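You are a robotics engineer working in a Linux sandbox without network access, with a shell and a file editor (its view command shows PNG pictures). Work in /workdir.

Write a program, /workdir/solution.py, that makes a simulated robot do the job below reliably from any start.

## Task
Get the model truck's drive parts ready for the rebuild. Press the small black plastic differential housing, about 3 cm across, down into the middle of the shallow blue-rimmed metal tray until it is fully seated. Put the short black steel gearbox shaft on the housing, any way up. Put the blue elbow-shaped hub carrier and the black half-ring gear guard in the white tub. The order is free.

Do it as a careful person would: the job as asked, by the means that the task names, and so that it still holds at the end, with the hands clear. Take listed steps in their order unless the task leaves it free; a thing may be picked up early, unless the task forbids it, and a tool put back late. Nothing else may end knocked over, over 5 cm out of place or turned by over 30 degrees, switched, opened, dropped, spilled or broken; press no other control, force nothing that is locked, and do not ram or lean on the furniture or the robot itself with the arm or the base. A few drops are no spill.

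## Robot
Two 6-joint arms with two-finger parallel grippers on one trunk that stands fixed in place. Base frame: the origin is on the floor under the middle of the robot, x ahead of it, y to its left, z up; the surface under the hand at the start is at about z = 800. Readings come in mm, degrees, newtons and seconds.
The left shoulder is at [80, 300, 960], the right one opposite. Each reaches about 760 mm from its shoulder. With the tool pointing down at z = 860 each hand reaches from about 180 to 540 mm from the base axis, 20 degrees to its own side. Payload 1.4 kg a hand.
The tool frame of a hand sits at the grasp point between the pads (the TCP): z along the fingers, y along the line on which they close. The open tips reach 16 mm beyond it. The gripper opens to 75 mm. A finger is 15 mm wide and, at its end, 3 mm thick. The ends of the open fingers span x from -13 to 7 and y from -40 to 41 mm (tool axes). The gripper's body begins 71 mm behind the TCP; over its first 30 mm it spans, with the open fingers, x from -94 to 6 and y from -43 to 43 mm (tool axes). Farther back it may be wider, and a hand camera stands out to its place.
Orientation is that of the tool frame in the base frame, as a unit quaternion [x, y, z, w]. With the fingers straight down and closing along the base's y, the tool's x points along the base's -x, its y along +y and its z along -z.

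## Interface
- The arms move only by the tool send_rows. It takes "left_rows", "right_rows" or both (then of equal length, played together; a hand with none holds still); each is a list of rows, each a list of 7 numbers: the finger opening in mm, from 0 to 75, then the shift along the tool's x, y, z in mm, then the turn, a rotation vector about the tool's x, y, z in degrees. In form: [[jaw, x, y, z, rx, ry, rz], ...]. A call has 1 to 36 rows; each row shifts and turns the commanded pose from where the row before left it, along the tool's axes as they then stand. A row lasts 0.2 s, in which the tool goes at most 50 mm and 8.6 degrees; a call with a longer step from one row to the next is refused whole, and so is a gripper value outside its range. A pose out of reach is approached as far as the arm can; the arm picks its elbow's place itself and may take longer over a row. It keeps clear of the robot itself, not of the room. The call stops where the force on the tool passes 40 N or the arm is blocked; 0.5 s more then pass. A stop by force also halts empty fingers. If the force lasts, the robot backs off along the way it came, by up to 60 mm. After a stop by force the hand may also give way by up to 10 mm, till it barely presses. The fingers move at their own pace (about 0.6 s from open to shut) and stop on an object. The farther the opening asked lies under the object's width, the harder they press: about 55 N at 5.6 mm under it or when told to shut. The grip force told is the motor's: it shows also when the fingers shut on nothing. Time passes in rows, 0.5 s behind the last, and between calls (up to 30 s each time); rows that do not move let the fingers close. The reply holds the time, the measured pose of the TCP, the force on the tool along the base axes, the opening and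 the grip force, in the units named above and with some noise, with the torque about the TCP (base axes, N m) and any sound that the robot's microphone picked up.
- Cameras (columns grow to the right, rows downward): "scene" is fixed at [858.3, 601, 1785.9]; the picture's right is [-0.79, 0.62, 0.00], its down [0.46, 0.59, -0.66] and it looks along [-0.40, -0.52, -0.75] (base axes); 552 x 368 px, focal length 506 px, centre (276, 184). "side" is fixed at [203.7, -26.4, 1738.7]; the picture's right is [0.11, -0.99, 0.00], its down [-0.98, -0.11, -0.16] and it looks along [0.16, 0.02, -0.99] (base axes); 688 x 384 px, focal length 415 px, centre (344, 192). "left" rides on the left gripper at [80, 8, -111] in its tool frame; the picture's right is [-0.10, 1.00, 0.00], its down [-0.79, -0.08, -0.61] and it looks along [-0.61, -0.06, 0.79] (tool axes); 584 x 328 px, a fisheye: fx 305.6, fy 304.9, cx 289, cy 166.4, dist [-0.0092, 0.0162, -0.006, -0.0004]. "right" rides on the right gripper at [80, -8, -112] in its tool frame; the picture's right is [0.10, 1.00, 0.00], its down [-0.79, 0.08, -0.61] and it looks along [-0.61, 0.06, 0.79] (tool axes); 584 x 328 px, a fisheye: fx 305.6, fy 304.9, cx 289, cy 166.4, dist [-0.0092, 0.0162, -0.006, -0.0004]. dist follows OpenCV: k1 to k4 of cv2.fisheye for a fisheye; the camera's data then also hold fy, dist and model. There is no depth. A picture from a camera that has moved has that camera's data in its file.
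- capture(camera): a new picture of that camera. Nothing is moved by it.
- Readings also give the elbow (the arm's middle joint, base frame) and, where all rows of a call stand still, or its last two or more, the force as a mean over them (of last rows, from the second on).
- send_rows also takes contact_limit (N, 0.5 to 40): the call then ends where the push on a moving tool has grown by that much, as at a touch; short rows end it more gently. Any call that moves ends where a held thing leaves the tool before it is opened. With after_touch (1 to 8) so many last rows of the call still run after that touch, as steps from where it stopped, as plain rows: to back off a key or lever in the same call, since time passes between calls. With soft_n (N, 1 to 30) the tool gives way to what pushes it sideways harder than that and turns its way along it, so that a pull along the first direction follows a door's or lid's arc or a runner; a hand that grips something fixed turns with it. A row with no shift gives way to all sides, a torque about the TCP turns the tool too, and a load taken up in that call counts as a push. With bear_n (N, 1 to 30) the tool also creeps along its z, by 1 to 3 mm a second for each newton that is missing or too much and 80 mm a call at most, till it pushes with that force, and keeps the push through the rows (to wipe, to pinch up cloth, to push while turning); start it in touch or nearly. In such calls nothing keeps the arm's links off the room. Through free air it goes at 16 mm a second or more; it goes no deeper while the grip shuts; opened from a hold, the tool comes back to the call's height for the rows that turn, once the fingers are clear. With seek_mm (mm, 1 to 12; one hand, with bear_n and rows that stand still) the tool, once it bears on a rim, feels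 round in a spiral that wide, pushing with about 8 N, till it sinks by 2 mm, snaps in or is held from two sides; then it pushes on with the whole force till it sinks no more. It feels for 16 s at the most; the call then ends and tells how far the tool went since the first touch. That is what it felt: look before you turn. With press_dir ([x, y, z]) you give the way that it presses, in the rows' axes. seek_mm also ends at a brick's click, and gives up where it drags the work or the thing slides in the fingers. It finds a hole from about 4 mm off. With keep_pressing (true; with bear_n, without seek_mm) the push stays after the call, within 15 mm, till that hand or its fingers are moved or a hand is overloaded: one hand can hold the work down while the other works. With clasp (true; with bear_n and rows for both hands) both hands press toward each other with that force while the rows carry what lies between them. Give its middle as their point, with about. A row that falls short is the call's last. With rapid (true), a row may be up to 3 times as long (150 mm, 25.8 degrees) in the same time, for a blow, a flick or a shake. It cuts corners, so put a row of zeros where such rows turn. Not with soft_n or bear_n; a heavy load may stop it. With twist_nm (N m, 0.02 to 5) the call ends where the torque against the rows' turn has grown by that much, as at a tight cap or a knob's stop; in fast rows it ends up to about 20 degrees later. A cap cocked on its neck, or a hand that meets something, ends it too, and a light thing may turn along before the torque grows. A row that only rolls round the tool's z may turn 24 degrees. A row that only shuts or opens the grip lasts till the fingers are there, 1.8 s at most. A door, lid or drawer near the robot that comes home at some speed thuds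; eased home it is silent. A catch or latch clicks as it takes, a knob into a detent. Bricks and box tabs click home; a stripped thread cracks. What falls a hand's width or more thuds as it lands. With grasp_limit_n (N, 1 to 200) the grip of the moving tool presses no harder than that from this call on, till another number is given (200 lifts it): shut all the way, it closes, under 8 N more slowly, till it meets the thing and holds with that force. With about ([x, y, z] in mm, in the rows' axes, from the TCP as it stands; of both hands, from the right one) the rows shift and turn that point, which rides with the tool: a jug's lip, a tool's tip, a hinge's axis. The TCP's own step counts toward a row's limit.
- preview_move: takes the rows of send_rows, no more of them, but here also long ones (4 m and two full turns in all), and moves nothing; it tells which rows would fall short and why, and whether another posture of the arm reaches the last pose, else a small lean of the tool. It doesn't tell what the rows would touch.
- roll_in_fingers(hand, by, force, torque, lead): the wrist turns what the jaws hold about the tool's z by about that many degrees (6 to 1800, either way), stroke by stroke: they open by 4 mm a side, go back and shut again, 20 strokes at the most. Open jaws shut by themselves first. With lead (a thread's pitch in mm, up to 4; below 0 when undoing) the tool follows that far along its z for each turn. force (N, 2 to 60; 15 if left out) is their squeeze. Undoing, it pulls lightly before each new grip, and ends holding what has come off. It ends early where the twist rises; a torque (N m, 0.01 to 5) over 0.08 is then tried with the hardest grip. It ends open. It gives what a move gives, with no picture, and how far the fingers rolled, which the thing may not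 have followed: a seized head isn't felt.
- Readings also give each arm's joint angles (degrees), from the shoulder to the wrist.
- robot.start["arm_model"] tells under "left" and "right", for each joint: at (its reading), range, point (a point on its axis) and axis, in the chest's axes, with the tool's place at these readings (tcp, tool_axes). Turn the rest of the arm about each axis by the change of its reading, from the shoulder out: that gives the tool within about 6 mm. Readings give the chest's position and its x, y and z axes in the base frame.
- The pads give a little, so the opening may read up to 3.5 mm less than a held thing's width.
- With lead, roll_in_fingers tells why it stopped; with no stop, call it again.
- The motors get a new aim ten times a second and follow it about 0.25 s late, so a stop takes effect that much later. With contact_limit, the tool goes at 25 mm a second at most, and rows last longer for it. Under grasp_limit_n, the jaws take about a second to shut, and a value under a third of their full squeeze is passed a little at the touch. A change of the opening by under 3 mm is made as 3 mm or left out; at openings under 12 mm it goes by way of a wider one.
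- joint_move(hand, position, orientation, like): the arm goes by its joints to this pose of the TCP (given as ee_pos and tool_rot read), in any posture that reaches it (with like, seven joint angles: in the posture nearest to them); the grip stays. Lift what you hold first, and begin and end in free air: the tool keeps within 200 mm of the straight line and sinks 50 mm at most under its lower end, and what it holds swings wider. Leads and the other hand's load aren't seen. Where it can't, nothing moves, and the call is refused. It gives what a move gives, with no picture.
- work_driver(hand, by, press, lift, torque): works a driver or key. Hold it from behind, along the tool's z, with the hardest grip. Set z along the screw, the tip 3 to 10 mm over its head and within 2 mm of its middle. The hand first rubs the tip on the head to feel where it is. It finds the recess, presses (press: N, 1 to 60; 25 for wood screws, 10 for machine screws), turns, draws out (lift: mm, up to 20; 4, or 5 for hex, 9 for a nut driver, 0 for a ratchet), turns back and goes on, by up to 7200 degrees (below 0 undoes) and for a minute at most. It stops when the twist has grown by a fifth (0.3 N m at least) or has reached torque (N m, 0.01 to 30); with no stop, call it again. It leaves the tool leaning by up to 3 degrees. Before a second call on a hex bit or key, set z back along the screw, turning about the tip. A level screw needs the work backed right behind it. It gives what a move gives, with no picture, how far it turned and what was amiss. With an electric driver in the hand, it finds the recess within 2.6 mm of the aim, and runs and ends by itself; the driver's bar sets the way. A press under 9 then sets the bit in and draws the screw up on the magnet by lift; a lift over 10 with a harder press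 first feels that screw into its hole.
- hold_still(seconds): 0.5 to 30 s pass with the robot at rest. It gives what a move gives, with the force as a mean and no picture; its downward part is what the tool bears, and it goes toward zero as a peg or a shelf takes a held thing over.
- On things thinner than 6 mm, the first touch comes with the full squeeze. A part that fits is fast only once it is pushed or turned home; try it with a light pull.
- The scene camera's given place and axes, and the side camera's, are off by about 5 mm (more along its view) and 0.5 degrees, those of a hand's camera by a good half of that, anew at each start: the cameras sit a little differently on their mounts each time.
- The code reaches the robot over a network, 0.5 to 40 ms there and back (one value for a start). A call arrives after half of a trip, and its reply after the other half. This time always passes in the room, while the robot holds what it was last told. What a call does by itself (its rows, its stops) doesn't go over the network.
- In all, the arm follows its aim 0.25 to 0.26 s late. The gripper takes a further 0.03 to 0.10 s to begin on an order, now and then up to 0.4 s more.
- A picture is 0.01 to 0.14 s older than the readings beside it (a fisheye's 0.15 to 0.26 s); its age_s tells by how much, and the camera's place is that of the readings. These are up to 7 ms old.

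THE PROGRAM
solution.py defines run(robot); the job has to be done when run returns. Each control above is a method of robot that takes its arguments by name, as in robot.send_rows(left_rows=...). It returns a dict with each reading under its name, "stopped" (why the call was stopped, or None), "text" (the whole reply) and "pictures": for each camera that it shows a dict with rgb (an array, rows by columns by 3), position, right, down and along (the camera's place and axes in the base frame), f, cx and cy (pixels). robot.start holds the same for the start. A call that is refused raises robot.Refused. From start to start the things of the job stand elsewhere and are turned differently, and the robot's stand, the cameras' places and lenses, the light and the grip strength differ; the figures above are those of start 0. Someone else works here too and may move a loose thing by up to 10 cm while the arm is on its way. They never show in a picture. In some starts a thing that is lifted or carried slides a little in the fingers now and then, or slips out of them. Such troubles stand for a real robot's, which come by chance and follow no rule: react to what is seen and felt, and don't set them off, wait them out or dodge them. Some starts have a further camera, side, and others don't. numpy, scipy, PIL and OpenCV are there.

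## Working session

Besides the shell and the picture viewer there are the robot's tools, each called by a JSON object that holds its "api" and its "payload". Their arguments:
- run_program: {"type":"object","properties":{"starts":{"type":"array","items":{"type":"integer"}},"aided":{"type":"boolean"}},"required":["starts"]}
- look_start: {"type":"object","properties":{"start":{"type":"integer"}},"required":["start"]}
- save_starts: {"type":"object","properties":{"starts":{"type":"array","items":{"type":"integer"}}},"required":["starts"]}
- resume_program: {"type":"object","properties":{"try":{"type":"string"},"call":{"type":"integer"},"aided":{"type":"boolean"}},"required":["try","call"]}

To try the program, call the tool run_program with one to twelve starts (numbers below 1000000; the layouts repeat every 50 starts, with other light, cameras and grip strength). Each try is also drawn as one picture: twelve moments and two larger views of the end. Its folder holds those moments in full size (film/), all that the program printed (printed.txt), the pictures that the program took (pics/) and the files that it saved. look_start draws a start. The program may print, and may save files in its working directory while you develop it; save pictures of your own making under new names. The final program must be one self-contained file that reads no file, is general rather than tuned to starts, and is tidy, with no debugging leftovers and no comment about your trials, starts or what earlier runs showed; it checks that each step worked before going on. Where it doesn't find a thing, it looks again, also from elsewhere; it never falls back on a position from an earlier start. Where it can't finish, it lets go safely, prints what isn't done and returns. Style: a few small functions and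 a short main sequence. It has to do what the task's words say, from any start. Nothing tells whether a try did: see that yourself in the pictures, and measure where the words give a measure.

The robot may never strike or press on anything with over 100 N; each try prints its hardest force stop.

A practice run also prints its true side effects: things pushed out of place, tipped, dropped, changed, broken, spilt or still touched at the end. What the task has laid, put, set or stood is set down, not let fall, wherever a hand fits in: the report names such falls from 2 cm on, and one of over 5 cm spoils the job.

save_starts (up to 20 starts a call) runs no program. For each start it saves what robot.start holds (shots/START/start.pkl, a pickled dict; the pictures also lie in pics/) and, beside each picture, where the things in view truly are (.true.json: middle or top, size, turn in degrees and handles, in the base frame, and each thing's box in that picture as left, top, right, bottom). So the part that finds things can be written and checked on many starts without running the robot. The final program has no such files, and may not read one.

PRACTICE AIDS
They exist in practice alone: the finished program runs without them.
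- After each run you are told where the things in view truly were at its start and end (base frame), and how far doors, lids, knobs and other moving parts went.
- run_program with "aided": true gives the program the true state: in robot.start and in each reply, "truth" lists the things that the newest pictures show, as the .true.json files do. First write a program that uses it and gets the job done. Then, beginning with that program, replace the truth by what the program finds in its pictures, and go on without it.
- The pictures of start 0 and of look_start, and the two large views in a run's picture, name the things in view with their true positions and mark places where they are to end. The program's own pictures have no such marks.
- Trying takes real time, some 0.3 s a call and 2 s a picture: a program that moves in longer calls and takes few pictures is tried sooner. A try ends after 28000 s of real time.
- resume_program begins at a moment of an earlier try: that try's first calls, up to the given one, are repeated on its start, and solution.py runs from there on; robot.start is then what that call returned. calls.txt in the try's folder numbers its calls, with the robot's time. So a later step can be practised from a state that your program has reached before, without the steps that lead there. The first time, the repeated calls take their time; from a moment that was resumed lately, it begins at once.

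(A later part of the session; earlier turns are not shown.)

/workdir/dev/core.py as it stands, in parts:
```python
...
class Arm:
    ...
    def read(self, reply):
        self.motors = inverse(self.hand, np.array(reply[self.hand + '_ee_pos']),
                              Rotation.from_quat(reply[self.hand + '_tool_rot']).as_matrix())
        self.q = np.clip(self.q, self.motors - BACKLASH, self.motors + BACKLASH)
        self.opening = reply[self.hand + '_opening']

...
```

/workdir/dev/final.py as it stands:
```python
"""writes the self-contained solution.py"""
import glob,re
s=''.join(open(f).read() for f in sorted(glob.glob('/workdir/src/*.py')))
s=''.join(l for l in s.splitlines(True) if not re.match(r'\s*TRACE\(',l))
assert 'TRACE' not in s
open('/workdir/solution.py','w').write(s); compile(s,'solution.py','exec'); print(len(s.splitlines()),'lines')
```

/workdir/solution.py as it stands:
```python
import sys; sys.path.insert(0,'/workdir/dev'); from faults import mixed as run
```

{"api": "run_program", "payload": {"starts": [154,155,158,159,160,161,162,163,164,165], "aided": true}}

```text
start 154: the program ran to its end; ended at 492 s after 233 calls; force stops 0; side effects: none; picture: runs/068_start154/film.png
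truly, at the start (base frame, mm): differential housing middle [410.0, -48.0, 806.0], turned -29.0 degrees; blue parts tray top [614.0, 39.0, 802.0], turned -108.0 degrees; gearbox shaft middle [470.0, -63.0, 805.0], turned -160.0 degrees; blue hub carrier middle [352.0, -23.0, 808.0], turned 61.0 degrees; screw tub middle [530.0, -150.0, 834.0], turned -90.0 degrees; gear guard middle [515.0, 123.0, 810.0], turned 93.0 degrees; swollen battery pack middle [575.0, -300.0, 815.0], turned -85.0 degrees; wire offcut middle [580.0, 265.0, 804.0], turned -90.0 degrees; front right wheel hub middle [567.0, 409.0, 854.0], turned to 0.0 degrees (shut 0.0, open 360.0); outer pack socket middle [626.0, 308.0, 806.0], turned -16.0 degrees; wire offcut middle [620.0, 246.0, 804.0], turned -90.0 degrees; balance plug middle [608.0, 438.0, 847.0], turned -90.0 degrees; black battery lead middle [643.0, 386.0, 852.0]; red battery lead middle [649.0, 384.0, 853.0]; wire offcut middle [562.0, 511.0, 804.0], turned -90.0 degrees; slanted shim middle [675.0, 360.0, 804.0], turned -108.0 degrees
truly, at the end (base frame, mm): differential housing middle [617.0, 37.0, 808.0], turned -146.0 degrees; blue parts tray top [615.0, 35.0, 802.0], turned -110.0 degrees; gearbox shaft middle [614.0, 38.0, 819.0], turned -57.0 degrees; blue hub carrier middle [281.0, 38.0, 808.0], turned 71.0 degrees; screw tub middle [530.0, -150.0, 834.0], turned -90.0 degrees; gear guard middle [515.0, 123.0, 810.0], turned 93.0 degrees; front right wheel hub middle [567.0, 409.0, 854.0], turned to 0.0 degrees (shut 0.0, open 360.0); swollen battery pack middle [575.0, -300.0, 815.0], turned -85.0 degrees; balance plug middle [608.0, 438.0, 847.0], turned -90.0 degrees; wire offcut middle [580.0, 265.0, 804.0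], turned -90.0 degrees; black battery lead middle [643.0, 386.0, 852.0]; red battery lead middle [649.0, 384.0, 853.0]; black power lead middle [644.0, 484.0, 873.0]; red power lead middle [649.0, 477.0, 877.0]; outer pack socket middle [626.0, 308.0, 806.0], turned -16.0 degrees; front outer door latch middle [642.0, 497.0, 869.0], turned to 0.0 degrees (shut 0.0, open 90.0)
truly, parts that move: front right wheel hub turns from 0 (shut) to 360 (open) degrees: 0 at the start, 0 to 0 on the way, 0 at the end; steering wheel turns from -35 (shut) to 35 (open) degrees: -0 at the start, -0 to -0 on the way, -0 at the end; transmitter power switch slides from 0 (shut) to 8 (open) mm: 0 at the start, 0 to 0 on the way, 0 at the end; front outer door latch turns from 0 (shut) to 90 (open) degrees: 0 at the start, 0 to 0 on the way, 0 at the end; outer battery door turns from 0 (shut) to 90 (open) degrees: 90 at the start, 90 to 90 on the way, 90 at the end; throttle trigger slides from 0 (shut) to 12 (open) mm: -0 at the start, -0 to -0 on the way, -0 at the end

start 155: the program ran to its end; ended at 433 s after 214 calls; force stops 0; side effects: none; picture: runs/068_start155/film.png
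truly, at the start (base frame, mm): differential housing middle [327.0, 98.0, 806.0], turned -144.0 degrees; blue parts tray top [515.0, 116.0, 802.0], turned -118.0 degrees; gearbox shaft middle [403.0, -125.0, 805.0], turned 116.0 degrees; blue hub carrier middle [356.0, -72.0, 808.0], turned -84.0 degrees; screw tub middle [570.0, -98.0, 834.0], turned 95.0 degrees; gear guard middle [600.0, 102.0, 810.0], turned -97.0 degrees; swollen battery pack middle [575.0, -250.0, 815.0], turned -85.0 degrees; 8 mm socket screw middle [565.0, 374.0, 804.0], turned -90.0 degrees; wire offcut middle [580.0, 315.0, 804.0], turned -90.0 degrees; blue parts tray middle [519.0, 116.0, 806.0], turned -98.0 degrees; front right wheel hub middle [567.0, 459.0, 854.0], turned to 0.0 degrees (shut 0.0, open 360.0); wire offcut middle [620.0, 296.0, 804.0], turned -90.0 degrees; outer pack socket middle [626.0, 358.0, 806.0], turned -16.0 degrees; black battery lead middle [643.0, 436.0, 852.0]; red battery lead middle [649.0, 434.0, 853.0]; slanted shim middle [675.0, 410.0, 804.0], turned -108.0 degrees
truly, at the end (base frame, mm): differential housing middle [515.0, 116.0, 808.0], turned -159.0 degrees; blue parts tray top [516.0, 117.0, 802.0], turned -117.0 degrees; gearbox shaft middle [512.0, 118.0, 819.0], turned -20.0 degrees; blue hub carrier middle [356.0, -72.0, 808.0], turned -84.0 degrees; screw tub middle [570.0, -98.0, 834.0], turned 95.0 degrees; gear guard middle [600.0, 102.0, 810.0], turned -97.0 degrees; front right wheel hub middle [567.0, 459.0, 854.0], turned to 0.0 degrees (shut 0.0, open 360.0); 8 mm socket screw middle [565.0, 374.0, 804.0], turned -90.0 degrees; wire offcut middle [580.0, 315.0, 804.0], turned -90.0 degrees; swollen battery pack middle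 [575.0, -250.0, 815.0], turned -85.0 degrees; outer pack socket middle [626.0, 358.0, 806.0], turned -16.0 degrees; black battery lead middle [643.0, 436.0, 852.0]; wire offcut middle [620.0, 296.0, 804.0], turned -90.0 degrees; red battery lead middle [649.0, 434.0, 853.0]; blue parts tray middle [520.0, 117.0, 806.0], turned -97.0 degrees; black power lead middle [644.0, 534.0, 873.0]
truly, parts that move: front right wheel hub turns from 0 (shut) to 360 (open) degrees: 0 at the start, 0 to 0 on the way, 0 at the end; steering wheel turns from -35 (shut) to 35 (open) degrees: -0 at the start, -0 to -0 on the way, -0 at the end; transmitter power switch slides from 0 (shut) to 8 (open) mm: 0 at the start, 0 to 0 on the way, 0 at the end; throttle trigger slides from 0 (shut) to 12 (open) mm: -0 at the start, -0 to -0 on the way, -0 at the end

start 158: the program ran to its end; ended at 598 s after 279 calls; force stops 0; side effects: none; picture: runs/068_start158/film.png
truly, at the start (base frame, mm): differential housing middle [386.0, -59.0, 806.0], turned 5.0 degrees; blue parts tray top [585.0, 5.0, 802.0], turned 64.0 degrees; gearbox shaft middle [462.0, -2.0, 805.0], turned 61.0 degrees; blue hub carrier middle [330.0, -97.0, 808.0], turned 67.0 degrees; screw tub middle [498.0, -156.0, 834.0], turned 160.0 degrees; gear guard middle [483.0, 116.0, 810.0], turned 26.0 degrees; front right wheel hub middle [517.0, 359.0, 854.0], turned to 0.0 degrees (shut 0.0, open 360.0); 8 mm socket screw middle [515.0, 274.0, 804.0], turned -90.0 degrees; swollen battery pack middle [525.0, -350.0, 815.0], turned -85.0 degrees; wire offcut middle [530.0, 215.0, 804.0], turned -90.0 degrees; black battery lead middle [593.0, 336.0, 852.0]; outer pack socket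 middle [576.0, 258.0, 806.0], turned -16.0 degrees; red battery lead middle [599.0, 334.0, 853.0]; wire offcut middle [512.0, 461.0, 804.0], turned -90.0 degrees; wire offcut middle [570.0, 196.0, 804.0], turned -90.0 degrees; black power lead middle [594.0, 434.0, 873.0]
truly, at the end (base frame, mm): differential housing middle [590.0, 15.0, 808.0], turned 38.0 degrees; blue parts tray top [588.0, 14.0, 802.0], turned 73.0 degrees; gearbox shaft middle [593.0, 13.0, 820.0], turned -122.0 degrees; blue hub carrier middle [330.0, -97.0, 808.0], turned 67.0 degrees; screw tub middle [498.0, -156.0, 834.0], turned 160.0 degrees; gear guard middle [483.0, 116.0, 810.0], turned 26.0 degrees; swollen battery pack middle [525.0, -350.0, 815.0], turned -85.0 degrees; black power lead middle [594.0, 434.0, 873.0]; front outer door latch middle [592.0, 447.0, 869.0], turned to 0.0 degrees (shut 0.0, open 90.0); red power lead middle [599.0, 427.0, 877.0]; black battery lead middle [593.0, 336.0, 852.0]; outer battery door middle [566.0, 507.0, 818.0], turned to 90.0 degrees (shut 0.0, open 90.0); red battery lead middle [599.0, 334.0, 853.0]; red power lead middle [607.0, 456.0, 884.0]; black power lead middle [603.0, 466.0, 876.0]; blue motor lead middle [596.0, 497.0, 877.0]
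truly, parts that move: front right wheel hub turns from 0 (shut) to 360 (open) degrees: 0 at the start, 0 to 0 on the way, 0 at the end; steering wheel turns from -35 (shut) to 35 (open) degrees: -0 at the start, -0 to -0 on the way, -0 at the end; front outer door latch turns from 0 (shut) to 90 (open) degrees: 0 at the start, 0 to 0 on the way, 0 at the end; outer battery door turns from 0 (shut) to 90 (open) degrees: 90 at the start, 90 to 90 on the way, 90 at the end; transmitter power switch slides from 0 (shut) to 8 (open) mm: 0 at the start, 0 to 0 on the way, 0 at the end; throttle trigger slides from 0 (shut) to 12 (open) mm: -0 at the start, -0 to -0 on the way, -0 at the end

start 159: the program ran to its end; ended at 389 s after 185 calls; force stops 0; side effects: none; picture: runs/068_start159/film.png
truly, at the start (base frame, mm): differential housing middle [409.0, 58.0, 806.0], turned 49.0 degrees; blue parts tray top [624.0, 33.0, 802.0], turned 58.0 degrees; gearbox shaft middle [421.0, -85.0, 805.0], turned -177.0 degrees; blue hub carrier middle [286.0, -82.0, 808.0], turned -21.0 degrees; screw tub middle [521.0, -105.0, 834.0], turned -91.0 degrees; gear guard middle [517.0, 50.0, 810.0], turned -84.0 degrees; 8 mm socket screw middle [565.0, 324.0, 804.0], turned -90.0 degrees; swollen battery pack middle [575.0, -300.0, 815.0], turned -85.0 degrees; front right wheel hub middle [567.0, 409.0, 854.0], turned to 0.0 degrees (shut 0.0, open 360.0); wire offcut middle [580.0, 265.0, 804.0], turned -90.0 degrees; outer pack socket middle [626.0, 308.0, 806.0], turned -16.0 degrees; wire offcut middle [620.0, 246.0, 804.0], turned -90.0 degrees; black battery lead middle [643.0, 386.0, 852.0]; red battery lead middle [649.0, 384.0, 853.0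]; slanted shim middle [675.0, 360.0, 804.0], turned -108.0 degrees; wide wedge shim middle [681.0, 343.0, 804.0], turned -90.0 degrees
truly, at the end (base frame, mm): differential housing middle [626.0, 33.0, 808.0], turned 26.0 degrees; blue parts tray top [626.0, 33.0, 802.0], turned 58.0 degrees; gearbox shaft middle [626.0, 32.0, 820.0], turned 110.0 degrees; blue hub carrier middle [286.0, -82.0, 808.0], turned -21.0 degrees; screw tub middle [521.0, -105.0, 834.0], turned -91.0 degrees; gear guard middle [517.0, 50.0, 810.0], turned -84.0 degrees; front right wheel hub middle [567.0, 409.0, 854.0], turned to 0.0 degrees (shut 0.0, open 360.0); swollen battery pack middle [575.0, -300.0, 815.0], turned -85.0 degrees; wire offcut middle [580.0, 265.0, 804.0], turned -90.0 degrees; black battery lead middle [643.0, 386.0, 852.0]; red battery lead middle [649.0, 384.0, 853.0]; outer pack socket middle [626.0, 308.0, 806.0], turned -16.0 degrees; black power lead middle [644.0, 484.0, 873.0]; red power lead middle [649.0, 477.0, 877.0]; wire offcut middle [620.0, 246.0, 804.0], turned -90.0 degrees; outer battery door middle [616.0, 557.0, 818.0], turned to 90.0 degrees (shut 0.0, open 90.0)
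truly, parts that move: front right wheel hub turns from 0 (shut) to 360 (open) degrees: 0 at the start, 0 to 0 on the way, 0 at the end; steering wheel turns from -35 (shut) to 35 (open) degrees: -0 at the start, -0 to -0 on the way, -0 at the end; transmitter power switch slides from 0 (shut) to 8 (open) mm: 0 at the start, 0 to 0 on the way, 0 at the end; outer battery door turns from 0 (shut) to 90 (open) degrees: 90 at the start, 90 to 90 on the way, 90 at the end; throttle trigger slides from 0 (shut) to 12 (open) mm: -0 at the start, -0 to -0 on the way, -0 at the end

start 160: the program ran to its end; ended at 537 s after 227 calls; force stops 0; side effects: none; picture: runs/068_start160/film.png
truly, at the start (base frame, mm): differential housing middle [421.0, 105.0, 806.0], turned -19.0 degrees; blue parts tray top [520.0, 60.0, 802.0], turned -83.0 degrees; gearbox shaft middle [349.0, -160.0, 805.0], turned 111.0 degrees; blue hub carrier middle [323.0, -37.0, 808.0], turned -106.0 degrees; screw tub middle [585.0, -96.0, 834.0], turned 100.0 degrees; gear guard middle [574.0, 174.0, 810.0], turned -22.0 degrees; 8 mm socket screw middle [565.0, 324.0, 804.0], turned -90.0 degrees; swollen battery pack middle [575.0, -300.0, 815.0], turned -85.0 degrees; wire offcut middle [580.0, 265.0, 804.0], turned -90.0 degrees; outer pack socket middle [626.0, 308.0, 806.0], turned -16.0 degrees; wire offcut middle [620.0, 246.0, 804.0], turned -90.0 degrees; black battery lead middle [643.0, 386.0, 852.0]; red battery lead middle [649.0, 384.0, 853.0]; blue parts tray middle [523.0, 62.0, 806.0], turned -63.0 degrees; wire offcut middle [562.0, 511.0, 804.0], turned -90.0 degrees; slanted shim middle [675.0, 360.0, 804.0], turned -108.0 degrees
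truly, at the end (base frame, mm): differential housing middle [520.0, 60.0, 808.0], turned 53.0 degrees; blue parts tray top [520.0, 60.0, 802.0], turned -83.0 degrees; gearbox shaft middle [524.0, 60.0, 819.0], turned -109.0 degrees; blue hub carrier middle [584.0, -73.0, 814.0], turned -98.0 degrees; screw tub middle [585.0, -96.0, 834.0], turned 100.0 degrees; gear guard middle [601.0, -102.0, 813.0], turned -27.0 degrees; 8 mm socket screw middle [565.0, 324.0, 804.0], turned -90.0 degrees; swollen battery pack middle [575.0, -300.0, 815.0], turned -85.0 degrees; wire offcut middle [580.0, 265.0, 804.0], turned -90.0 degrees; black battery lead middle [643.0, 386.0, 852.0]; red battery lead middle [649.0, 384.0, 853.0]; black power lead middle [644.0, 484.0, 873.0]; outer pack socket middle [626.0, 308.0, 806.0], turned -16.0 degrees; red power lead middle [649.0, 477.0, 877.0]; wire offcut middle [620.0, 246.0, 804.0], turned -90.0 degrees; red power lead middle [657.0, 506.0, 884.0]
truly, parts that move: front right wheel hub turns from 0 (shut) to 360 (open) degrees: 0 at the start, 0 to 0 on the way, 0 at the end; steering wheel turns from -35 (shut) to 35 (open) degrees: -0 at the start, -0 to -0 on the way, -0 at the end; transmitter power switch slides from 0 (shut) to 8 (open) mm: 0 at the start, 0 to 0 on the way, 0 at the end; throttle trigger slides from 0 (shut) to 12 (open) mm: -0 at the start, -0 to -0 on the way, -0 at the end; outer battery door turns from 0 (shut) to 90 (open) degrees: 90 at the start, 90 to 90 on the way, 90 at the end; front outer door latch turns from 0 (shut) to 90 (open) degrees: 0 at the start, 0 to 0 on the way, 0 at the end

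start 161: the program ran to its end; ended at 422 s after 187 calls; force stops 0; side effects: none; picture: runs/068_start161/film.png
truly, at the start (base frame, mm): differential housing middle [265.0, 22.0, 806.0], turned -23.0 degrees; blue parts tray top [561.0, -36.0, 802.0], turned -161.0 degrees; gearbox shaft middle [336.0, 2.0, 805.0], turned 88.0 degrees; blue hub carrier middle [387.0, -29.0, 808.0], turned -65.0 degrees; screw tub middle [509.0, -191.0, 834.0], turned 2.0 degrees; gear guard middle [514.0, 86.0, 810.0], turned 103.0 degrees; front right wheel hub middle [517.0, 359.0, 854.0], turned to 0.0 degrees (shut 0.0, open 360.0); 8 mm socket screw middle [515.0, 274.0, 804.0], turned -90.0 degrees; swollen battery pack middle [525.0, -350.0, 815.0], turned -85.0 degrees; wire offcut middle [530.0, 215.0, 804.0], turned -90.0 degrees; outer pack socket middle [576.0, 258.0, 806.0], turned -16.0 degrees; black battery lead middle [593.0, 336.0, 852.0]; red battery lead middle [599.0, 334.0, 853.0]; wire offcut middle [512.0, 461.0, 804.0], turned -90.0 degrees; wire offcut middle [570.0, 196.0, 804.0], turned -90.0 degrees; black power lead middle [594.0, 434.0, 873.0]
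truly, at the end (base frame, mm): differential housing middle [566.0, -34.0, 808.0], turned -126.0 degrees; blue parts tray top [561.0, -36.0, 802.0], turned -161.0 degrees; gearbox shaft middle [559.0, -37.0, 819.0], turned 73.0 degrees; blue hub carrier middle [498.0, -208.0, 812.0], turned -33.0 degrees; screw tub middle [509.0, -191.0, 834.0], turned 2.0 degrees; gear guard middle [528.0, -179.0, 813.0], turned 100.0 degrees; front right wheel hub middle [517.0, 359.0, 854.0], turned to 0.0 degrees (shut 0.0, open 360.0); swollen battery pack middle [525.0, -350.0, 815.0], turned -85.0 degrees; black power lead middle [594.0, 434.0, 873.0]; front outer door latch middle [592.0, 447.0, 869.0], turned to 0.0 degrees (shut 0.0, open 90.0); red power lead middle [599.0, 427.0, 877.0]; black battery lead middle [593.0, 336.0, 852.0]; outer battery door middle [566.0, 507.0, 818.0], turned to 90.0 degrees (shut 0.0, open 90.0); red battery lead middle [599.0, 334.0, 853.0]; red power lead middle [607.0, 456.0, 884.0]; black power lead middle [603.0, 466.0, 876.0]
truly, parts that move: front right wheel hub turns from 0 (shut) to 360 (open) degrees: 0 at the start, 0 to 0 on the way, 0 at the end; steering wheel turns from -35 (shut) to 35 (open) degrees: -0 at the start, -0 to -0 on the way, -0 at the end; transmitter power switch slides from 0 (shut) to 8 (open) mm: 0 at the start, 0 to 0 on the way, 0 at the end; front outer door latch turns from 0 (shut) to 90 (open) degrees: 0 at the start, 0 to 0 on the way, 0 at the end; outer battery door turns from 0 (shut) to 90 (open) degrees: 90 at the start, 90 to 90 on the way, 90 at the end; throttle trigger slides from 0 (shut) to 12 (open) mm: -0 at the start, -0 to -0 on the way, -0 at the end

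start 162: the program ran to its end; ended at 564 s after 223 calls; force stops 0; side effects: none; picture: runs/068_start162/film.png
truly, at the start (base frame, mm): differential housing middle [442.0, 211.0, 806.0], turned -131.0 degrees; blue parts tray top [556.0, 55.0, 802.0], turned -179.0 degrees; gearbox shaft middle [330.0, 13.0, 805.0], turned 83.0 degrees; blue hub carrier middle [285.0, 69.0, 808.0], turned -124.0 degrees; screw tub middle [533.0, -123.0, 834.0], turned -90.0 degrees; gear guard middle [608.0, 136.0, 810.0], turned -51.0 degrees; 8 mm socket screw middle [565.0, 324.0, 804.0], turned -90.0 degrees; swollen battery pack middle [575.0, -300.0, 815.0], turned -85.0 degrees; wire offcut middle [580.0, 265.0, 804.0], turned -90.0 degrees; outer pack socket middle [626.0, 308.0, 806.0], turned -16.0 degrees; wire offcut middle [620.0, 246.0, 804.0], turned -90.0 degrees; black battery lead middle [643.0, 386.0, 852.0]; red battery lead middle [649.0, 384.0, 853.0]; wire offcut middle [562.0, 511.0, 804.0], turned -90.0 degrees; slanted shim middle [675.0, 360.0, 804.0], turned -108.0 degrees; wide wedge shim middle [681.0, 343.0, 804.0], turned -90.0 degrees
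truly, at the end (base frame, mm): differential housing middle [557.0, 56.0, 808.0], turned 155.0 degrees; blue parts tray top [556.0, 55.0, 802.0], turned -179.0 degrees; gearbox shaft middle [553.0, 59.0, 820.0], turned -5.0 degrees; blue hub carrier middle [530.0, -110.0, 818.0], turned -5.0 degrees; screw tub middle [534.0, -124.0, 834.0], turned -90.0 degrees; gear guard middle [553.0, -138.0, 813.0], turned -64.0 degrees; 8 mm socket screw middle [565.0, 324.0, 804.0], turned -90.0 degrees; swollen battery pack middle [575.0, -300.0, 815.0], turned -85.0 degrees; wire offcut middle [580.0, 265.0, 804.0], turned -90.0 degrees; black battery lead middle [643.0, 386.0, 852.0]; red battery lead middle [649.0, 384.0, 853.0]; black power lead middle [644.0, 484.0, 873.0]; outer pack socket middle [626.0, 308.0, 806.0], turned -16.0 degrees; red power lead middle [649.0, 477.0, 877.0]; wire offcut middle [620.0, 246.0, 804.0], turned -90.0 degrees; outer battery door middle [616.0, 557.0, 818.0], turned to 90.0 degrees (shut 0.0, open 90.0)
truly, parts that move: front right wheel hub turns from 0 (shut) to 360 (open) degrees: 0 at the start, 0 to 0 on the way, 0 at the end; steering wheel turns from -35 (shut) to 35 (open) degrees: -0 at the start, -0 to -0 on the way, -0 at the end; transmitter power switch slides from 0 (shut) to 8 (open) mm: 0 at the start, 0 to 0 on the way, 0 at the end; outer battery door turns from 0 (shut) to 90 (open) degrees: 90 at the start, 90 to 90 on the way, 90 at the end; throttle trigger slides from 0 (shut) to 12 (open) mm: -0 at the start, -0 to -0 on the way, -0 at the end

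start 163: the program ran to its end; ended at 479 s after 208 calls; force stops 0; side effects: none; picture: runs/068_start163/film.png
truly, at the start (base frame, mm): differential housing middle [440.0, 26.0, 806.0], turned -27.0 degrees; blue parts tray top [662.0, -75.0, 802.0], turned -176.0 degrees; gearbox shaft middle [517.0, 16.0, 805.0], turned -80.0 degrees; blue hub carrier middle [417.0, -43.0, 808.0], turned 160.0 degrees; screw tub middle [580.0, -200.0, 834.0], turned -90.0 degrees; gear guard middle [585.0, 125.0, 810.0], turned 67.0 degrees; front right wheel hub middle [617.0, 359.0, 854.0], turned to 0.0 degrees (shut 0.0, open 360.0); swollen battery pack middle [625.0, -350.0, 815.0], turned -85.0 degrees; wire offcut middle [630.0, 215.0, 804.0], turned -90.0 degrees; outer pack socket middle [676.0, 258.0, 806.0], turned -16.0 degrees; black battery lead middle [693.0, 336.0, 852.0]; red battery lead middle [699.0, 334.0, 853.0]; 12 mm socket screw middle [612.0, 517.0, 804.0], turned -90.0 degrees; black power lead middle [694.0, 434.0, 873.0]; red power lead middle [699.0, 427.0, 877.0]; front outer door latch middle [692.0, 447.0, 869.0], turned to 0.0 degrees (shut 0.0, open 90.0)
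truly, at the end (base frame, mm): differential housing middle [665.0, -74.0, 808.0], turned -129.0 degrees; blue parts tray top [663.0, -75.0, 802.0], turned -176.0 degrees; gearbox shaft middle [664.0, -75.0, 820.0], turned 69.0 degrees; blue hub carrier middle [560.0, -207.0, 812.0], turned -160.0 degrees; screw tub middle [580.0, -200.0, 834.0], turned -90.0 degrees; gear guard middle [594.0, -215.0, 813.0], turned -93.0 degrees; front right wheel hub middle [617.0, 359.0, 854.0], turned to 0.0 degrees (shut 0.0, open 360.0); swollen battery pack middle [625.0, -350.0, 815.0], turned -85.0 degrees; 8 mm socket screw middle [615.0, 274.0, 804.0], turned -90.0 degrees; wire offcut middle [630.0, 215.0, 804.0], turned -90.0 degrees; black power lead middle [694.0, 434.0, 873.0]; front outer door latch middle [692.0, 447.0, 869.0], turned to 0.0 degrees (shut 0.0, open 90.0); outer battery door middle [666.0, 507.0, 818.0], turned to 90.0 degrees (shut 0.0, open 90.0); red power lead middle [699.0, 427.0, 877.0]; black battery lead middle [693.0, 336.0, 852.0]; parts list middle [609.0, 620.0, 803.0], its own corners [[577.0, 651.0, 802.0], [574.0, 593.0, 802.0], [641.0, 589.0, 802.0], [644.0, 647.0, 802.0]], 100% lying open
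truly, parts that move: front right wheel hub turns from 0 (shut) to 360 (open) degrees: 0 at the start, 0 to 0 on the way, 0 at the end; front outer door latch turns from 0 (shut) to 90 (open) degrees: 0 at the start, 0 to 0 on the way, 0 at the end; steering wheel turns from -35 (shut) to 35 (open) degrees: -0 at the start, -0 to -0 on the way, -0 at the end; outer battery door turns from 0 (shut) to 90 (open) degrees: 90 at the start, 90 to 90 on the way, 90 at the end; transmitter power switch slides from 0 (shut) to 8 (open) mm: 0 at the start, 0 to 0 on the way, 0 at the end; throttle trigger slides from 0 (shut) to 12 (open) mm: -0 at the start, -0 to -0 on the way, -0 at the end

start 164: the program ran to its end; ended at 638 s after 261 calls; force stops 0; side effects: none; picture: runs/068_start164/film.png
truly, at the start (base frame, mm): differential housing middle [394.0, 20.0, 806.0], turned 1.0 degrees; blue parts tray top [556.0, -88.0, 802.0], turned -102.0 degrees; gearbox shaft middle [389.0, -216.0, 805.0], turned -87.0 degrees; blue hub carrier middle [334.0, -6.0, 808.0], turned 84.0 degrees; screw tub middle [530.0, -200.0, 834.0], turned -90.0 degrees; gear guard middle [616.0, 40.0, 810.0], turned 82.0 degrees; front right wheel hub middle [567.0, 359.0, 854.0], turned to 0.0 degrees (shut 0.0, open 360.0); swollen battery pack middle [575.0, -350.0, 815.0], turned -85.0 degrees; wire offcut middle [580.0, 215.0, 804.0], turned -90.0 degrees; outer pack socket middle [626.0, 258.0, 806.0], turned -16.0 degrees; black battery lead middle [643.0, 336.0, 852.0]; red battery lead middle [649.0, 334.0, 853.0]; wire offcut middle [620.0, 196.0, 804.0], turned -90.0 degrees; black power lead middle [644.0, 434.0, 873.0]; red power lead middle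 [649.0, 427.0, 877.0]; blue parts tray middle [559.0, -87.0, 806.0], turned -82.0 degrees
truly, at the end (base frame, mm): differential housing middle [556.0, -89.0, 808.0], turned -136.0 degrees; blue parts tray top [556.0, -88.0, 802.0], turned -102.0 degrees; gearbox shaft middle [554.0, -88.0, 819.0], turned 60.0 degrees; blue hub carrier middle [541.0, -182.0, 813.0], turned 63.0 degrees; screw tub middle [530.0, -200.0, 834.0], turned -90.0 degrees; gear guard middle [527.0, -218.0, 813.0], turned -32.0 degrees; front right wheel hub middle [567.0, 359.0, 854.0], turned to 0.0 degrees (shut 0.0, open 360.0); swollen battery pack middle [575.0, -350.0, 815.0], turned -85.0 degrees; black power lead middle [644.0, 434.0, 873.0]; front outer door latch middle [642.0, 447.0, 869.0], turned to 0.0 degrees (shut 0.0, open 90.0); red power lead middle [649.0, 427.0, 877.0]; wire offcut middle [580.0, 215.0, 804.0], turned -90.0 degrees; black battery lead middle [643.0, 336.0, 852.0]; outer battery door middle [616.0, 507.0, 818.0], turned to 90.0 degrees (shut 0.0, open 90.0); red battery lead middle [649.0, 334.0, 853.0]; blue motor lead middle [646.0, 497.0, 877.0]
truly, parts that move: front right wheel hub turns from 0 (shut) to 360 (open) degrees: 0 at the start, 0 to 0 on the way, 0 at the end; front outer door latch turns from 0 (shut) to 90 (open) degrees: 0 at the start, 0 to 0 on the way, 0 at the end; steering wheel turns from -35 (shut) to 35 (open) degrees: -0 at the start, -0 to -0 on the way, -0 at the end; transmitter power switch slides from 0 (shut) to 8 (open) mm: 0 at the start, 0 to 0 on the way, 0 at the end; outer battery door turns from 0 (shut) to 90 (open) degrees: 90 at the start, 90 to 90 on the way, 90 at the end; throttle trigger slides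 from 0 (shut) to 12 (open) mm: -0 at the start, -0 to -0 on the way, -0 at the end

start 165: the program ran to its end; ended at 458 s after 195 calls; force stops 0; side effects: none; picture: runs/068_start165/film.png
truly, at the start (base frame, mm): differential housing middle [449.0, 62.0, 806.0], turned 168.0 degrees; blue parts tray top [564.0, 121.0, 802.0], turned -84.0 degrees; gearbox shaft middle [299.0, -130.0, 805.0], turned -145.0 degrees; blue hub carrier middle [302.0, -67.0, 808.0], turned 169.0 degrees; screw tub middle [505.0, -82.0, 834.0], turned -53.0 degrees; gear guard middle [471.0, 196.0, 810.0], turned 111.0 degrees; swollen battery pack middle [525.0, -250.0, 815.0], turned -85.0 degrees; wire offcut middle [530.0, 315.0, 804.0], turned -90.0 degrees; 8 mm socket screw middle [515.0, 374.0, 804.0], turned -90.0 degrees; wire offcut middle [570.0, 296.0, 804.0], turned -90.0 degrees; front right wheel hub middle [517.0, 459.0, 854.0], turned to 0.0 degrees (shut 0.0, open 360.0); outer pack socket middle [576.0, 358.0, 806.0], turned -16.0 degrees; black battery lead middle [593.0, 436.0, 852.0]; red battery lead middle [599.0, 434.0, 853.0]; balance plug middle [558.0, 488.0, 847.0], turned -90.0 degrees; blue parts tray middle [567.0, 123.0, 806.0], turned -64.0 degrees
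truly, at the end (base frame, mm): differential housing middle [566.0, 121.0, 808.0], turned -129.0 degrees; blue parts tray top [565.0, 121.0, 802.0], turned -84.0 degrees; gearbox shaft middle [562.0, 120.0, 819.0], turned 69.0 degrees; blue hub carrier middle [498.0, -85.0, 822.0], turned 114.0 degrees; screw tub middle [505.0, -82.0, 834.0], turned -53.0 degrees; gear guard middle [519.0, -66.0, 813.0], turned 39.0 degrees; front right wheel hub middle [517.0, 459.0, 854.0], turned to 0.0 degrees (shut 0.0, open 360.0); 8 mm socket screw middle [515.0, 374.0, 804.0], turned -90.0 degrees; wire offcut middle [530.0, 315.0, 804.0], turned -90.0 degrees; swollen battery pack middle [525.0, -250.0, 815.0], turned -85.0 degrees; black battery lead middle [593.0, 436.0, 852.0]; outer pack socket middle [576.0, 358.0, 806.0], turned -16.0 degrees; red battery lead middle [599.0, 434.0, 853.0]; wire offcut middle [570.0, 296.0, 804.0], turned -90.0 degrees; black power lead middle [594.0, 534.0, 873.0]; red power lead middle [599.0, 527.0, 877.0]
truly, parts that move: front right wheel hub turns from 0 (shut) to 360 (open) degrees: 0 at the start, 0 to 0 on the way, 0 at the end; steering wheel turns from -35 (shut) to 35 (open) degrees: -0 at the start, -0 to -0 on the way, -0 at the end; transmitter power switch slides from 0 (shut) to 8 (open) mm: 0 at the start, 0 to 0 on the way, 0 at the end; throttle trigger slides from 0 (shut) to 12 (open) mm: -0 at the start, -0 to -0 on the way, -0 at the end; front outer door latch turns from 0 (shut) to 90 (open) degrees: 0 at the start, 0 to 0 on the way, 0 at the end; outer battery door turns from 0 (shut) to 90 (open) degrees: 90 at the start, 90 to 90 on the way, 90 at the end; charger start key slides from 0 (shut) to 2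 (open) mm: -0 at the start, -0 to -0 on the way, -0 at the end
```

```bash
cd /workdir; python dev/brief.py 068 | cut -c1-260; sed -n '/PLAN housing/,$p' runs/068_start161/trace.txt | cut -c1-140 | head -50
```

```text
068_start154: | b83 <left arm: the housing has slipped out> | b68>b37 P8 h(-0.9,2.9,2) | b68>b69 s- | b98 <FAULT (3, 7, 5, 15)>>b22 s(1.8,17.0,-10) seat0.25 RESCUE | b39>b90 s- | b110>b40 s(2.4,-0.2,1) seat0.61 t492
068_start155: BAD(c56 housing 1.31) <the housing is not where it was> | b94>b64 P15 h(1.4,-0.4,2) | b88>b69 s- | b78 <FAULT (-3, -7, 5, -15)>>b45 s(-1.9,-19.6,-11) seat0.25 RESCUE | b62>b91 s- | b80>b48 s(2.9,-1.0,2) seat0.66 t433
068_start158: | b86>b33 P8 h(0.9,-1.8,2) BAD(c89 shaft 1.24) <the shaft is not where it was> | b43>b97 s- | b99 <FAULT (3, 7, 5, 15)> BAD(c130 tray 1.00)>b36 s(6.3,15.2,-6) seat0.33 RESCUE | b67>b86 s- <the tray is not where it was> | b43>b48 P8 h(1.5,-1.6,2) 
068_start159: | b101>b32 P8 h(-0.8,-0.5,2) | b83 <FAULT (-3, -7, 5, -15)>>b43 s(-3.2,-11.4,-11) seat0.14 RESCUE | b33 <left arm: the shaft has slipped out> | b103>b40 s(-0.4,-0.7,3) seat0.79 t388
068_start160: | b45>b81 g BAD(c73 guard 1.33) <the guard is not where it was> 42 | b80>b44 g | b117>b31 c | b88>b46 P13 h(1.0,-0.1,2) | b109>b76 s- | b89>b52 s(4.0,-1.3,11) seat0.82 t536
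068_start161: | b37>b87 g | b67>b61 c | b99>b40 P10 h(-2.2,-0.3,2) | b80>b74 s- | b98>b45 s(7.4,1.1,12) seat0.69 t421
068_start162: | b42>b78 g | b76>b56 g | b68 <right arm: the carrier has shifted in the fingers> <right arm: the carrier has slipped out> 0 | b80>b42 c | b104>b38 P12 h(-0.0,-2.0,2) | b88>b25 s(4.2,2.0,13) seat0.62 t564
068_start163: | b50>b98 g | b95>b45 g | b70>b32 c | b65>b35 P7 h(-2.1,-0.9,2) | b33>b94 s- | b98>b38 s(1.1,0.1,13) seat0.76 t479
068_start164: | b41>b78 g BAD(c74 guard 1.33) <the guard is not where it was> 0 | b93>b45 g | b96>b60 c | b110 <left arm: the housing has slipped out> | b50>b49 P12 h(1.0,0.2,2) | b94>b69 s- | b71>b36 s(2.0,-1.7,11) seat0.68 t637
068_start165: | b90>b35 g | b104>b50 c | b79>b46 P13 h(0.2,2.0,2) | b106>b75 s- | b83>b48 s(4.1,-0.2,11) seat0.63 t457
c101 p35 PLAN housing 5.9 right [  0.    1.5   4.5 180.   14.3] 27 tray [  0.   0.   2. 350.]
c105 p36  refit housing s 0.16 err [-1.5  0.7  0.2  0.5] tilt 0
c107 p37  refit housing s 0.14 err [-1.2  0.3  1.  -0.1] tilt 0
c109 p38  refit housing s 0.13 err [-0.7 -0.6  2.3 -0.2] tilt 0
c111 p39  refit housing s 0.16 err [-0.1 -1.8  3.4 -0.3] tilt 0
c112 p39  land [-1.8  0.5 -0.5]
c113 p39  gripped b99 14.2 [ 1.1 -0.7] [ 1.8 -1.1 -4.4 -0. ] tilt 4
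c114 p39  lifted 14.2 [ 2.2 -0.4 -4.4  0.2] tilt 4
c114 p39 PLAN housing 5.4 right [  -1.1    1.5    3.8 -180.    14.3] 27 tray [  0.   0.   2. 350.]
c117 p40  refit tray s 0.11 err [-1.3  0.6 -0.2 -0. ] tilt 0
c119 p41  refit tray s 0.12 err [-1.   0.7 -0.5 -0.2] tilt 0
c121 p42  refit tray s 0.12 err [-0.4  0.9 -1.   0.1] tilt 0
c123 p43  refit tray s 0.12 err [-0.   1.  -1.5  0.2] tilt 0
c124 p43  land [-0.3 -1.3 -0.6]
c126 p43  land [-1.1 -0.1 -0.7]
c126 p43  placed b40 14.2 [ 3.6 -1.2  0.2  0.3] tilt 3
c128 p43  pressed 10 [-4.5, -1.8, 11.0]
c131 p43  released housing rel [ -2.2  -0.3   2.  -10. ] tilt 0.0
c137 p45  refit tray s 0.11 err [ 0.3  0.4 -1.5  0.2] tilt 0
c137 p45  refit housing s 0.36 err [-1.1 -0.3 -1.5  1.9] tilt 0
c137 p45 PLAN shaft 15.4 right [-8.   0.   5.   0.   8.8] 10 None [380. -20. 800.  60.]
c141 p46  refit shaft s 0.13 err [-1.2  0.4 -0.  -0. ] tilt 0
c143 p47  refit shaft s 0.14 err [-1.2  0.4  0.1  0.2] tilt 0
c145 p48  refit shaft s 0.14 err [-1.3  0.4  0.4  0.3] tilt 0
c147 p49  refit shaft s 0.16 err [-1.4  0.3  0.9  0.5] tilt 0
c148 p49  land [-0.2  0.8 -0.1]
c149 p49  gripped b80 8.6 [ 0.2 -0.1] [ 0.1 -0.8 -0.9 -0.4] tilt 0
c150 p49  lifted 8.6 [-0.7 -1.1 -1.5  0.5] tilt 1
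c150 p49 PLAN shaft 14.7 right [-7.8  0.   4.9  0.   8.8] 10 None [380. -20. 800.  60.]
c154 p49  land [ 0.3 -0.3  0.1]
c154 p49  placed b74 8.6 [-0.7 -1.6 -0.1 -0.2] tilt 1
c156 p49  released shaft rel [ 177.3  -41.6   -2.  -129. ] tilt 0.0
c156 p49 PLAN shaft 11.5 right [-8.   0.   5.   0.   8.8] 27 housing [  4.   -0.5  12.5 180. ]
c159 p50  refit shaft s 0.13 err [-1.4  0.   0.  -0.4] tilt 0
c161 p51  refit shaft s 0.13 err [-1.4  0.   0.1  0.1] tilt 0
c163 p52  refit shaft s 0.14 err [-1.5  0.1  0.  -0. ] tilt 0
c165 p53  refit shaft s 0.16 err [-1.5  0.3 -0.1  0.3] tilt 0
c166 p53  land [ 0.3 -0.4  0.8]
c167 p53  gripped b98 8.6 [-0.2  0.6] [-0.1 -0.8  0.1 -0.4] tilt 0
c168 p53  lifted 8.6 [-0.2 -1.  -1.3  0.4] tilt 1
c168 p53 PLAN shaft 9.6 right [-8.2  0.   5.6  0.   8.8] 27 housing [  4.   -0.5  12.5 180. ]
c171 p54  refit tray s 0.11 err [-0.7  0.7 -1.5  0.1] tilt 0
c173 p55  refit tray s 0.12 err [-0.5  0.8 -1.5  0. ] tilt 0
c175 p56  refit tray s 0.12 err [-0.2  1.  -1.6  0. ] tilt 0
c177 p57  refit tray s 0.12 err [ 0.2  1.1 -1.8  0. ] tilt 0
c178 p57  land [ 0.7 -0.7  0.2]
c178 p57  placed b45 8.6 [ 0.9 -1.   2.1 -0.2] tilt 1
c180 p57  released shaft rel [   7.4    1.1   12.  -178. ] tilt 2.0
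c186 p59  refit tray s 0.12 err [ 0.2  0.5 -1.8  0.2] tilt 0
c186 p59  refit tray s 0.11 err [ 0.7  0.8 -1.7 -0.1] tilt 0
```

```bash
cd /workdir && python dev/final.py && python - <<'E'
import ast,re
s=open('solution.py').read(); t=ast.parse(s)
names=[n.id for n in ast.walk(t) if isinstance(n,ast.Name) and isinstance(n.ctx,ast.Load)]+[n.attr for n in ast.walk(t) if isinstance(n,ast.Attribute) and isinstance(n.ctx,ast.Load)]
print('unused defs',[n.name for n in ast.walk(t) if isinstance(n,(ast.FunctionDef,ast.ClassDef)) and n.name not in names])
print('unused globals',[x.id for n in t.body if isinstance(n,ast.Assign) for g in n.targets for x in ast.walk(g) if isinstance(x,ast.Name) and x.id not in names])
print('unused attrs',{n.attr for n in ast.walk(t) if isinstance(n,ast.Attribute) and isinstance(n.ctx,ast.Store) and n.attr not in names})
for f in ast.walk(t):
    if isinstance(f,ast.FunctionDef):
        st={n.id for n in ast.walk(f) if isinstance(n,ast.Name) and isinstance(n.ctx,ast.Store)}|{a.arg for a in f.args.args}
        ld={n.id for n in ast.walk(f) if isinstance(n,ast.Name) and isinstance(n.ctx,ast.Load)}
        if st-ld-{'_','self'}: print(f.name,'unused locals',st-ld-{'_','self'})
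        if f.end_lineno-f.lineno>24: print(f.name,'lines',f.end_lineno-f.lineno+1)
print(max(map(len,s.splitlines())), re.findall(r'.*(?:open\(|truth|pickle|trial|start \d|run \d|debug|TODO).*',s))
print([l.strip() for l in s.splitlines() if l.strip().startswith('#')])
E
sed -n '/^def survey/,/^def approach/p' solution.py
```

```text
1358 lines
unused defs ['run', '__init__', '__init__', '__init__', '__init__']
unused globals []
unused attrs set()
calibrate lines 32
plan lines 26
place lines 26
125 []
['# ---------------------------------------------------------------- shapes', "# A finger's sections along the tool's z: how far back it reaches along x, and how thick it is.", '# ---------------------------------------------------------------- arms', '# ---------------------------------------------------------------- pictures', '# The round tub shows no turn, and a tumbled housing rests only in its few known ways.', '# Bits at the edge of the clutter can look like the small black things.', '# ---------------------------------------------------------------- calibration', "# Likely errors of an arm: its joints' zeros, its place, its camera's turn and place; and those of a single reading.", '# ---------------------------------------------------------------- planning', '# ---------------------------------------------------------------- finding things', "# Stances of the left hand; the right hand's are their mirror images.", '# ---------------------------------------------------------------- the job', '# The press takes the housing down, and a little the way that the fingers lean.']
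def survey(scene):
    """Looks over the table with both hands, calibrates the arms, and finds the things."""
    views = [look_from(scene, arm, mirrored(arm, stance)) for arm in scene.arms for stance in SURVEY]
    pairs = feature_pairs(views)
    for _ in range(2):
        points, scene.things = calibrate(scene.arms, views, pairs, scene.things), {}
        find_missing(scene, views)
    look_again(scene, OUTLINES, lookouts(scene))
    map_clutter(scene, views, points)


def lookouts(scene):
    """Rounds of stances to look from: around the hand that is at work, then all over the table."""
    arms = scene.lower_arm_first()
    rounds = [(arm, [vantage(arm, arms[0].stance()[:2] + [0, side]) for side in (-35, 35)]) for arm in arms]
    return rounds + [(arm, mirrored(arm, SURVEY[first::2])) for first in (1, 0) for arm in arms[::1 - 2 * first]]


def look_closely(scene, name):
    """Two steep views of a thing, by the nearer hand."""
    arm = min(scene.arms, key=lambda arm: np.linalg.norm(shoulder(arm.hand) - scene.things[name][:3]))
    return [look_from(scene, arm, overlook(arm, scene.things[name], side)) for side in (1, -1)]


def find_anew(scene, name, views):
    """How a thing that has left the fingers has come to lie shows for sure only with the help of steep views."""
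    steep = look_closely(scene, name)
    if scene.holder(name) == 'tray':
        locate(scene, 'tray', steep)
    pose = scene.things.pop(name)
    find_missing(scene, views + steep)
    scene.things.setdefault(name, pose)


def look_again(scene, names, rounds):
    """Looks from more and more places, till it has found the things. Gives those that stay missing."""
    views, lost = [], scene.missing()
    for arm, stances in rounds:
        if set(names) & set(scene.missing()):
            views += [look_from(scene, arm, stance) for stance in stances]
            find_missing(scene, views)
    for name in lost:
        if name in scene.things and name in scene.handled:
            find_anew(scene, name, views)
    return [name for name in names if name in scene.missing()]


def locate(scene, name, views):
    """Corrects a thing's pose by new pictures. What lies in it goes with it."""
    old, moved = scene.things[name], [other for other in scene.things if name in (other, scene.holder(other))]
    new, badness = refit(views, name, old, scene.things)
    if badness is None:
        return
    poses = {other: compose(new, relative(scene.things.pop(other), old)) for other in moved}
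    if badness > (0.48 if name == 'housing' else 0.6) or np.linalg.norm((new - old)[:2]) > 10:
        raise Setback(f'the {name} is not where it was')
    scene.things.update(poses, **{name: new})


def inspect_tray(scene):
    """Looks down on the tray with the hand that is at work and then with the other, and corrects its pose."""
    views = [look_from(scene, arm, vantage(arm, scene.things['tray'])) for arm in scene.lower_arm_first()]
    locate(scene, 'tray', views)
    return views


# ---------------------------------------------------------------- the job

GRIP_FORCE, PRESS_FORCE = 14, 28
STAGES, OVER_TUB = (HOVER, 30, 18, 10), 95
# The press takes the housing down, and a little the way that the fingers lean.
BEFORE_PRESS = np.array([-1.6, 0, 2, 0])


def approach(scene, arm, guide, target, heights):
```

```bash
cd /workdir && cp solution.py v/solution_069.py && md5sum solution.py
```

```text
3e4cc5a5536c98f8215d74ed9165b30a  solution.py
```

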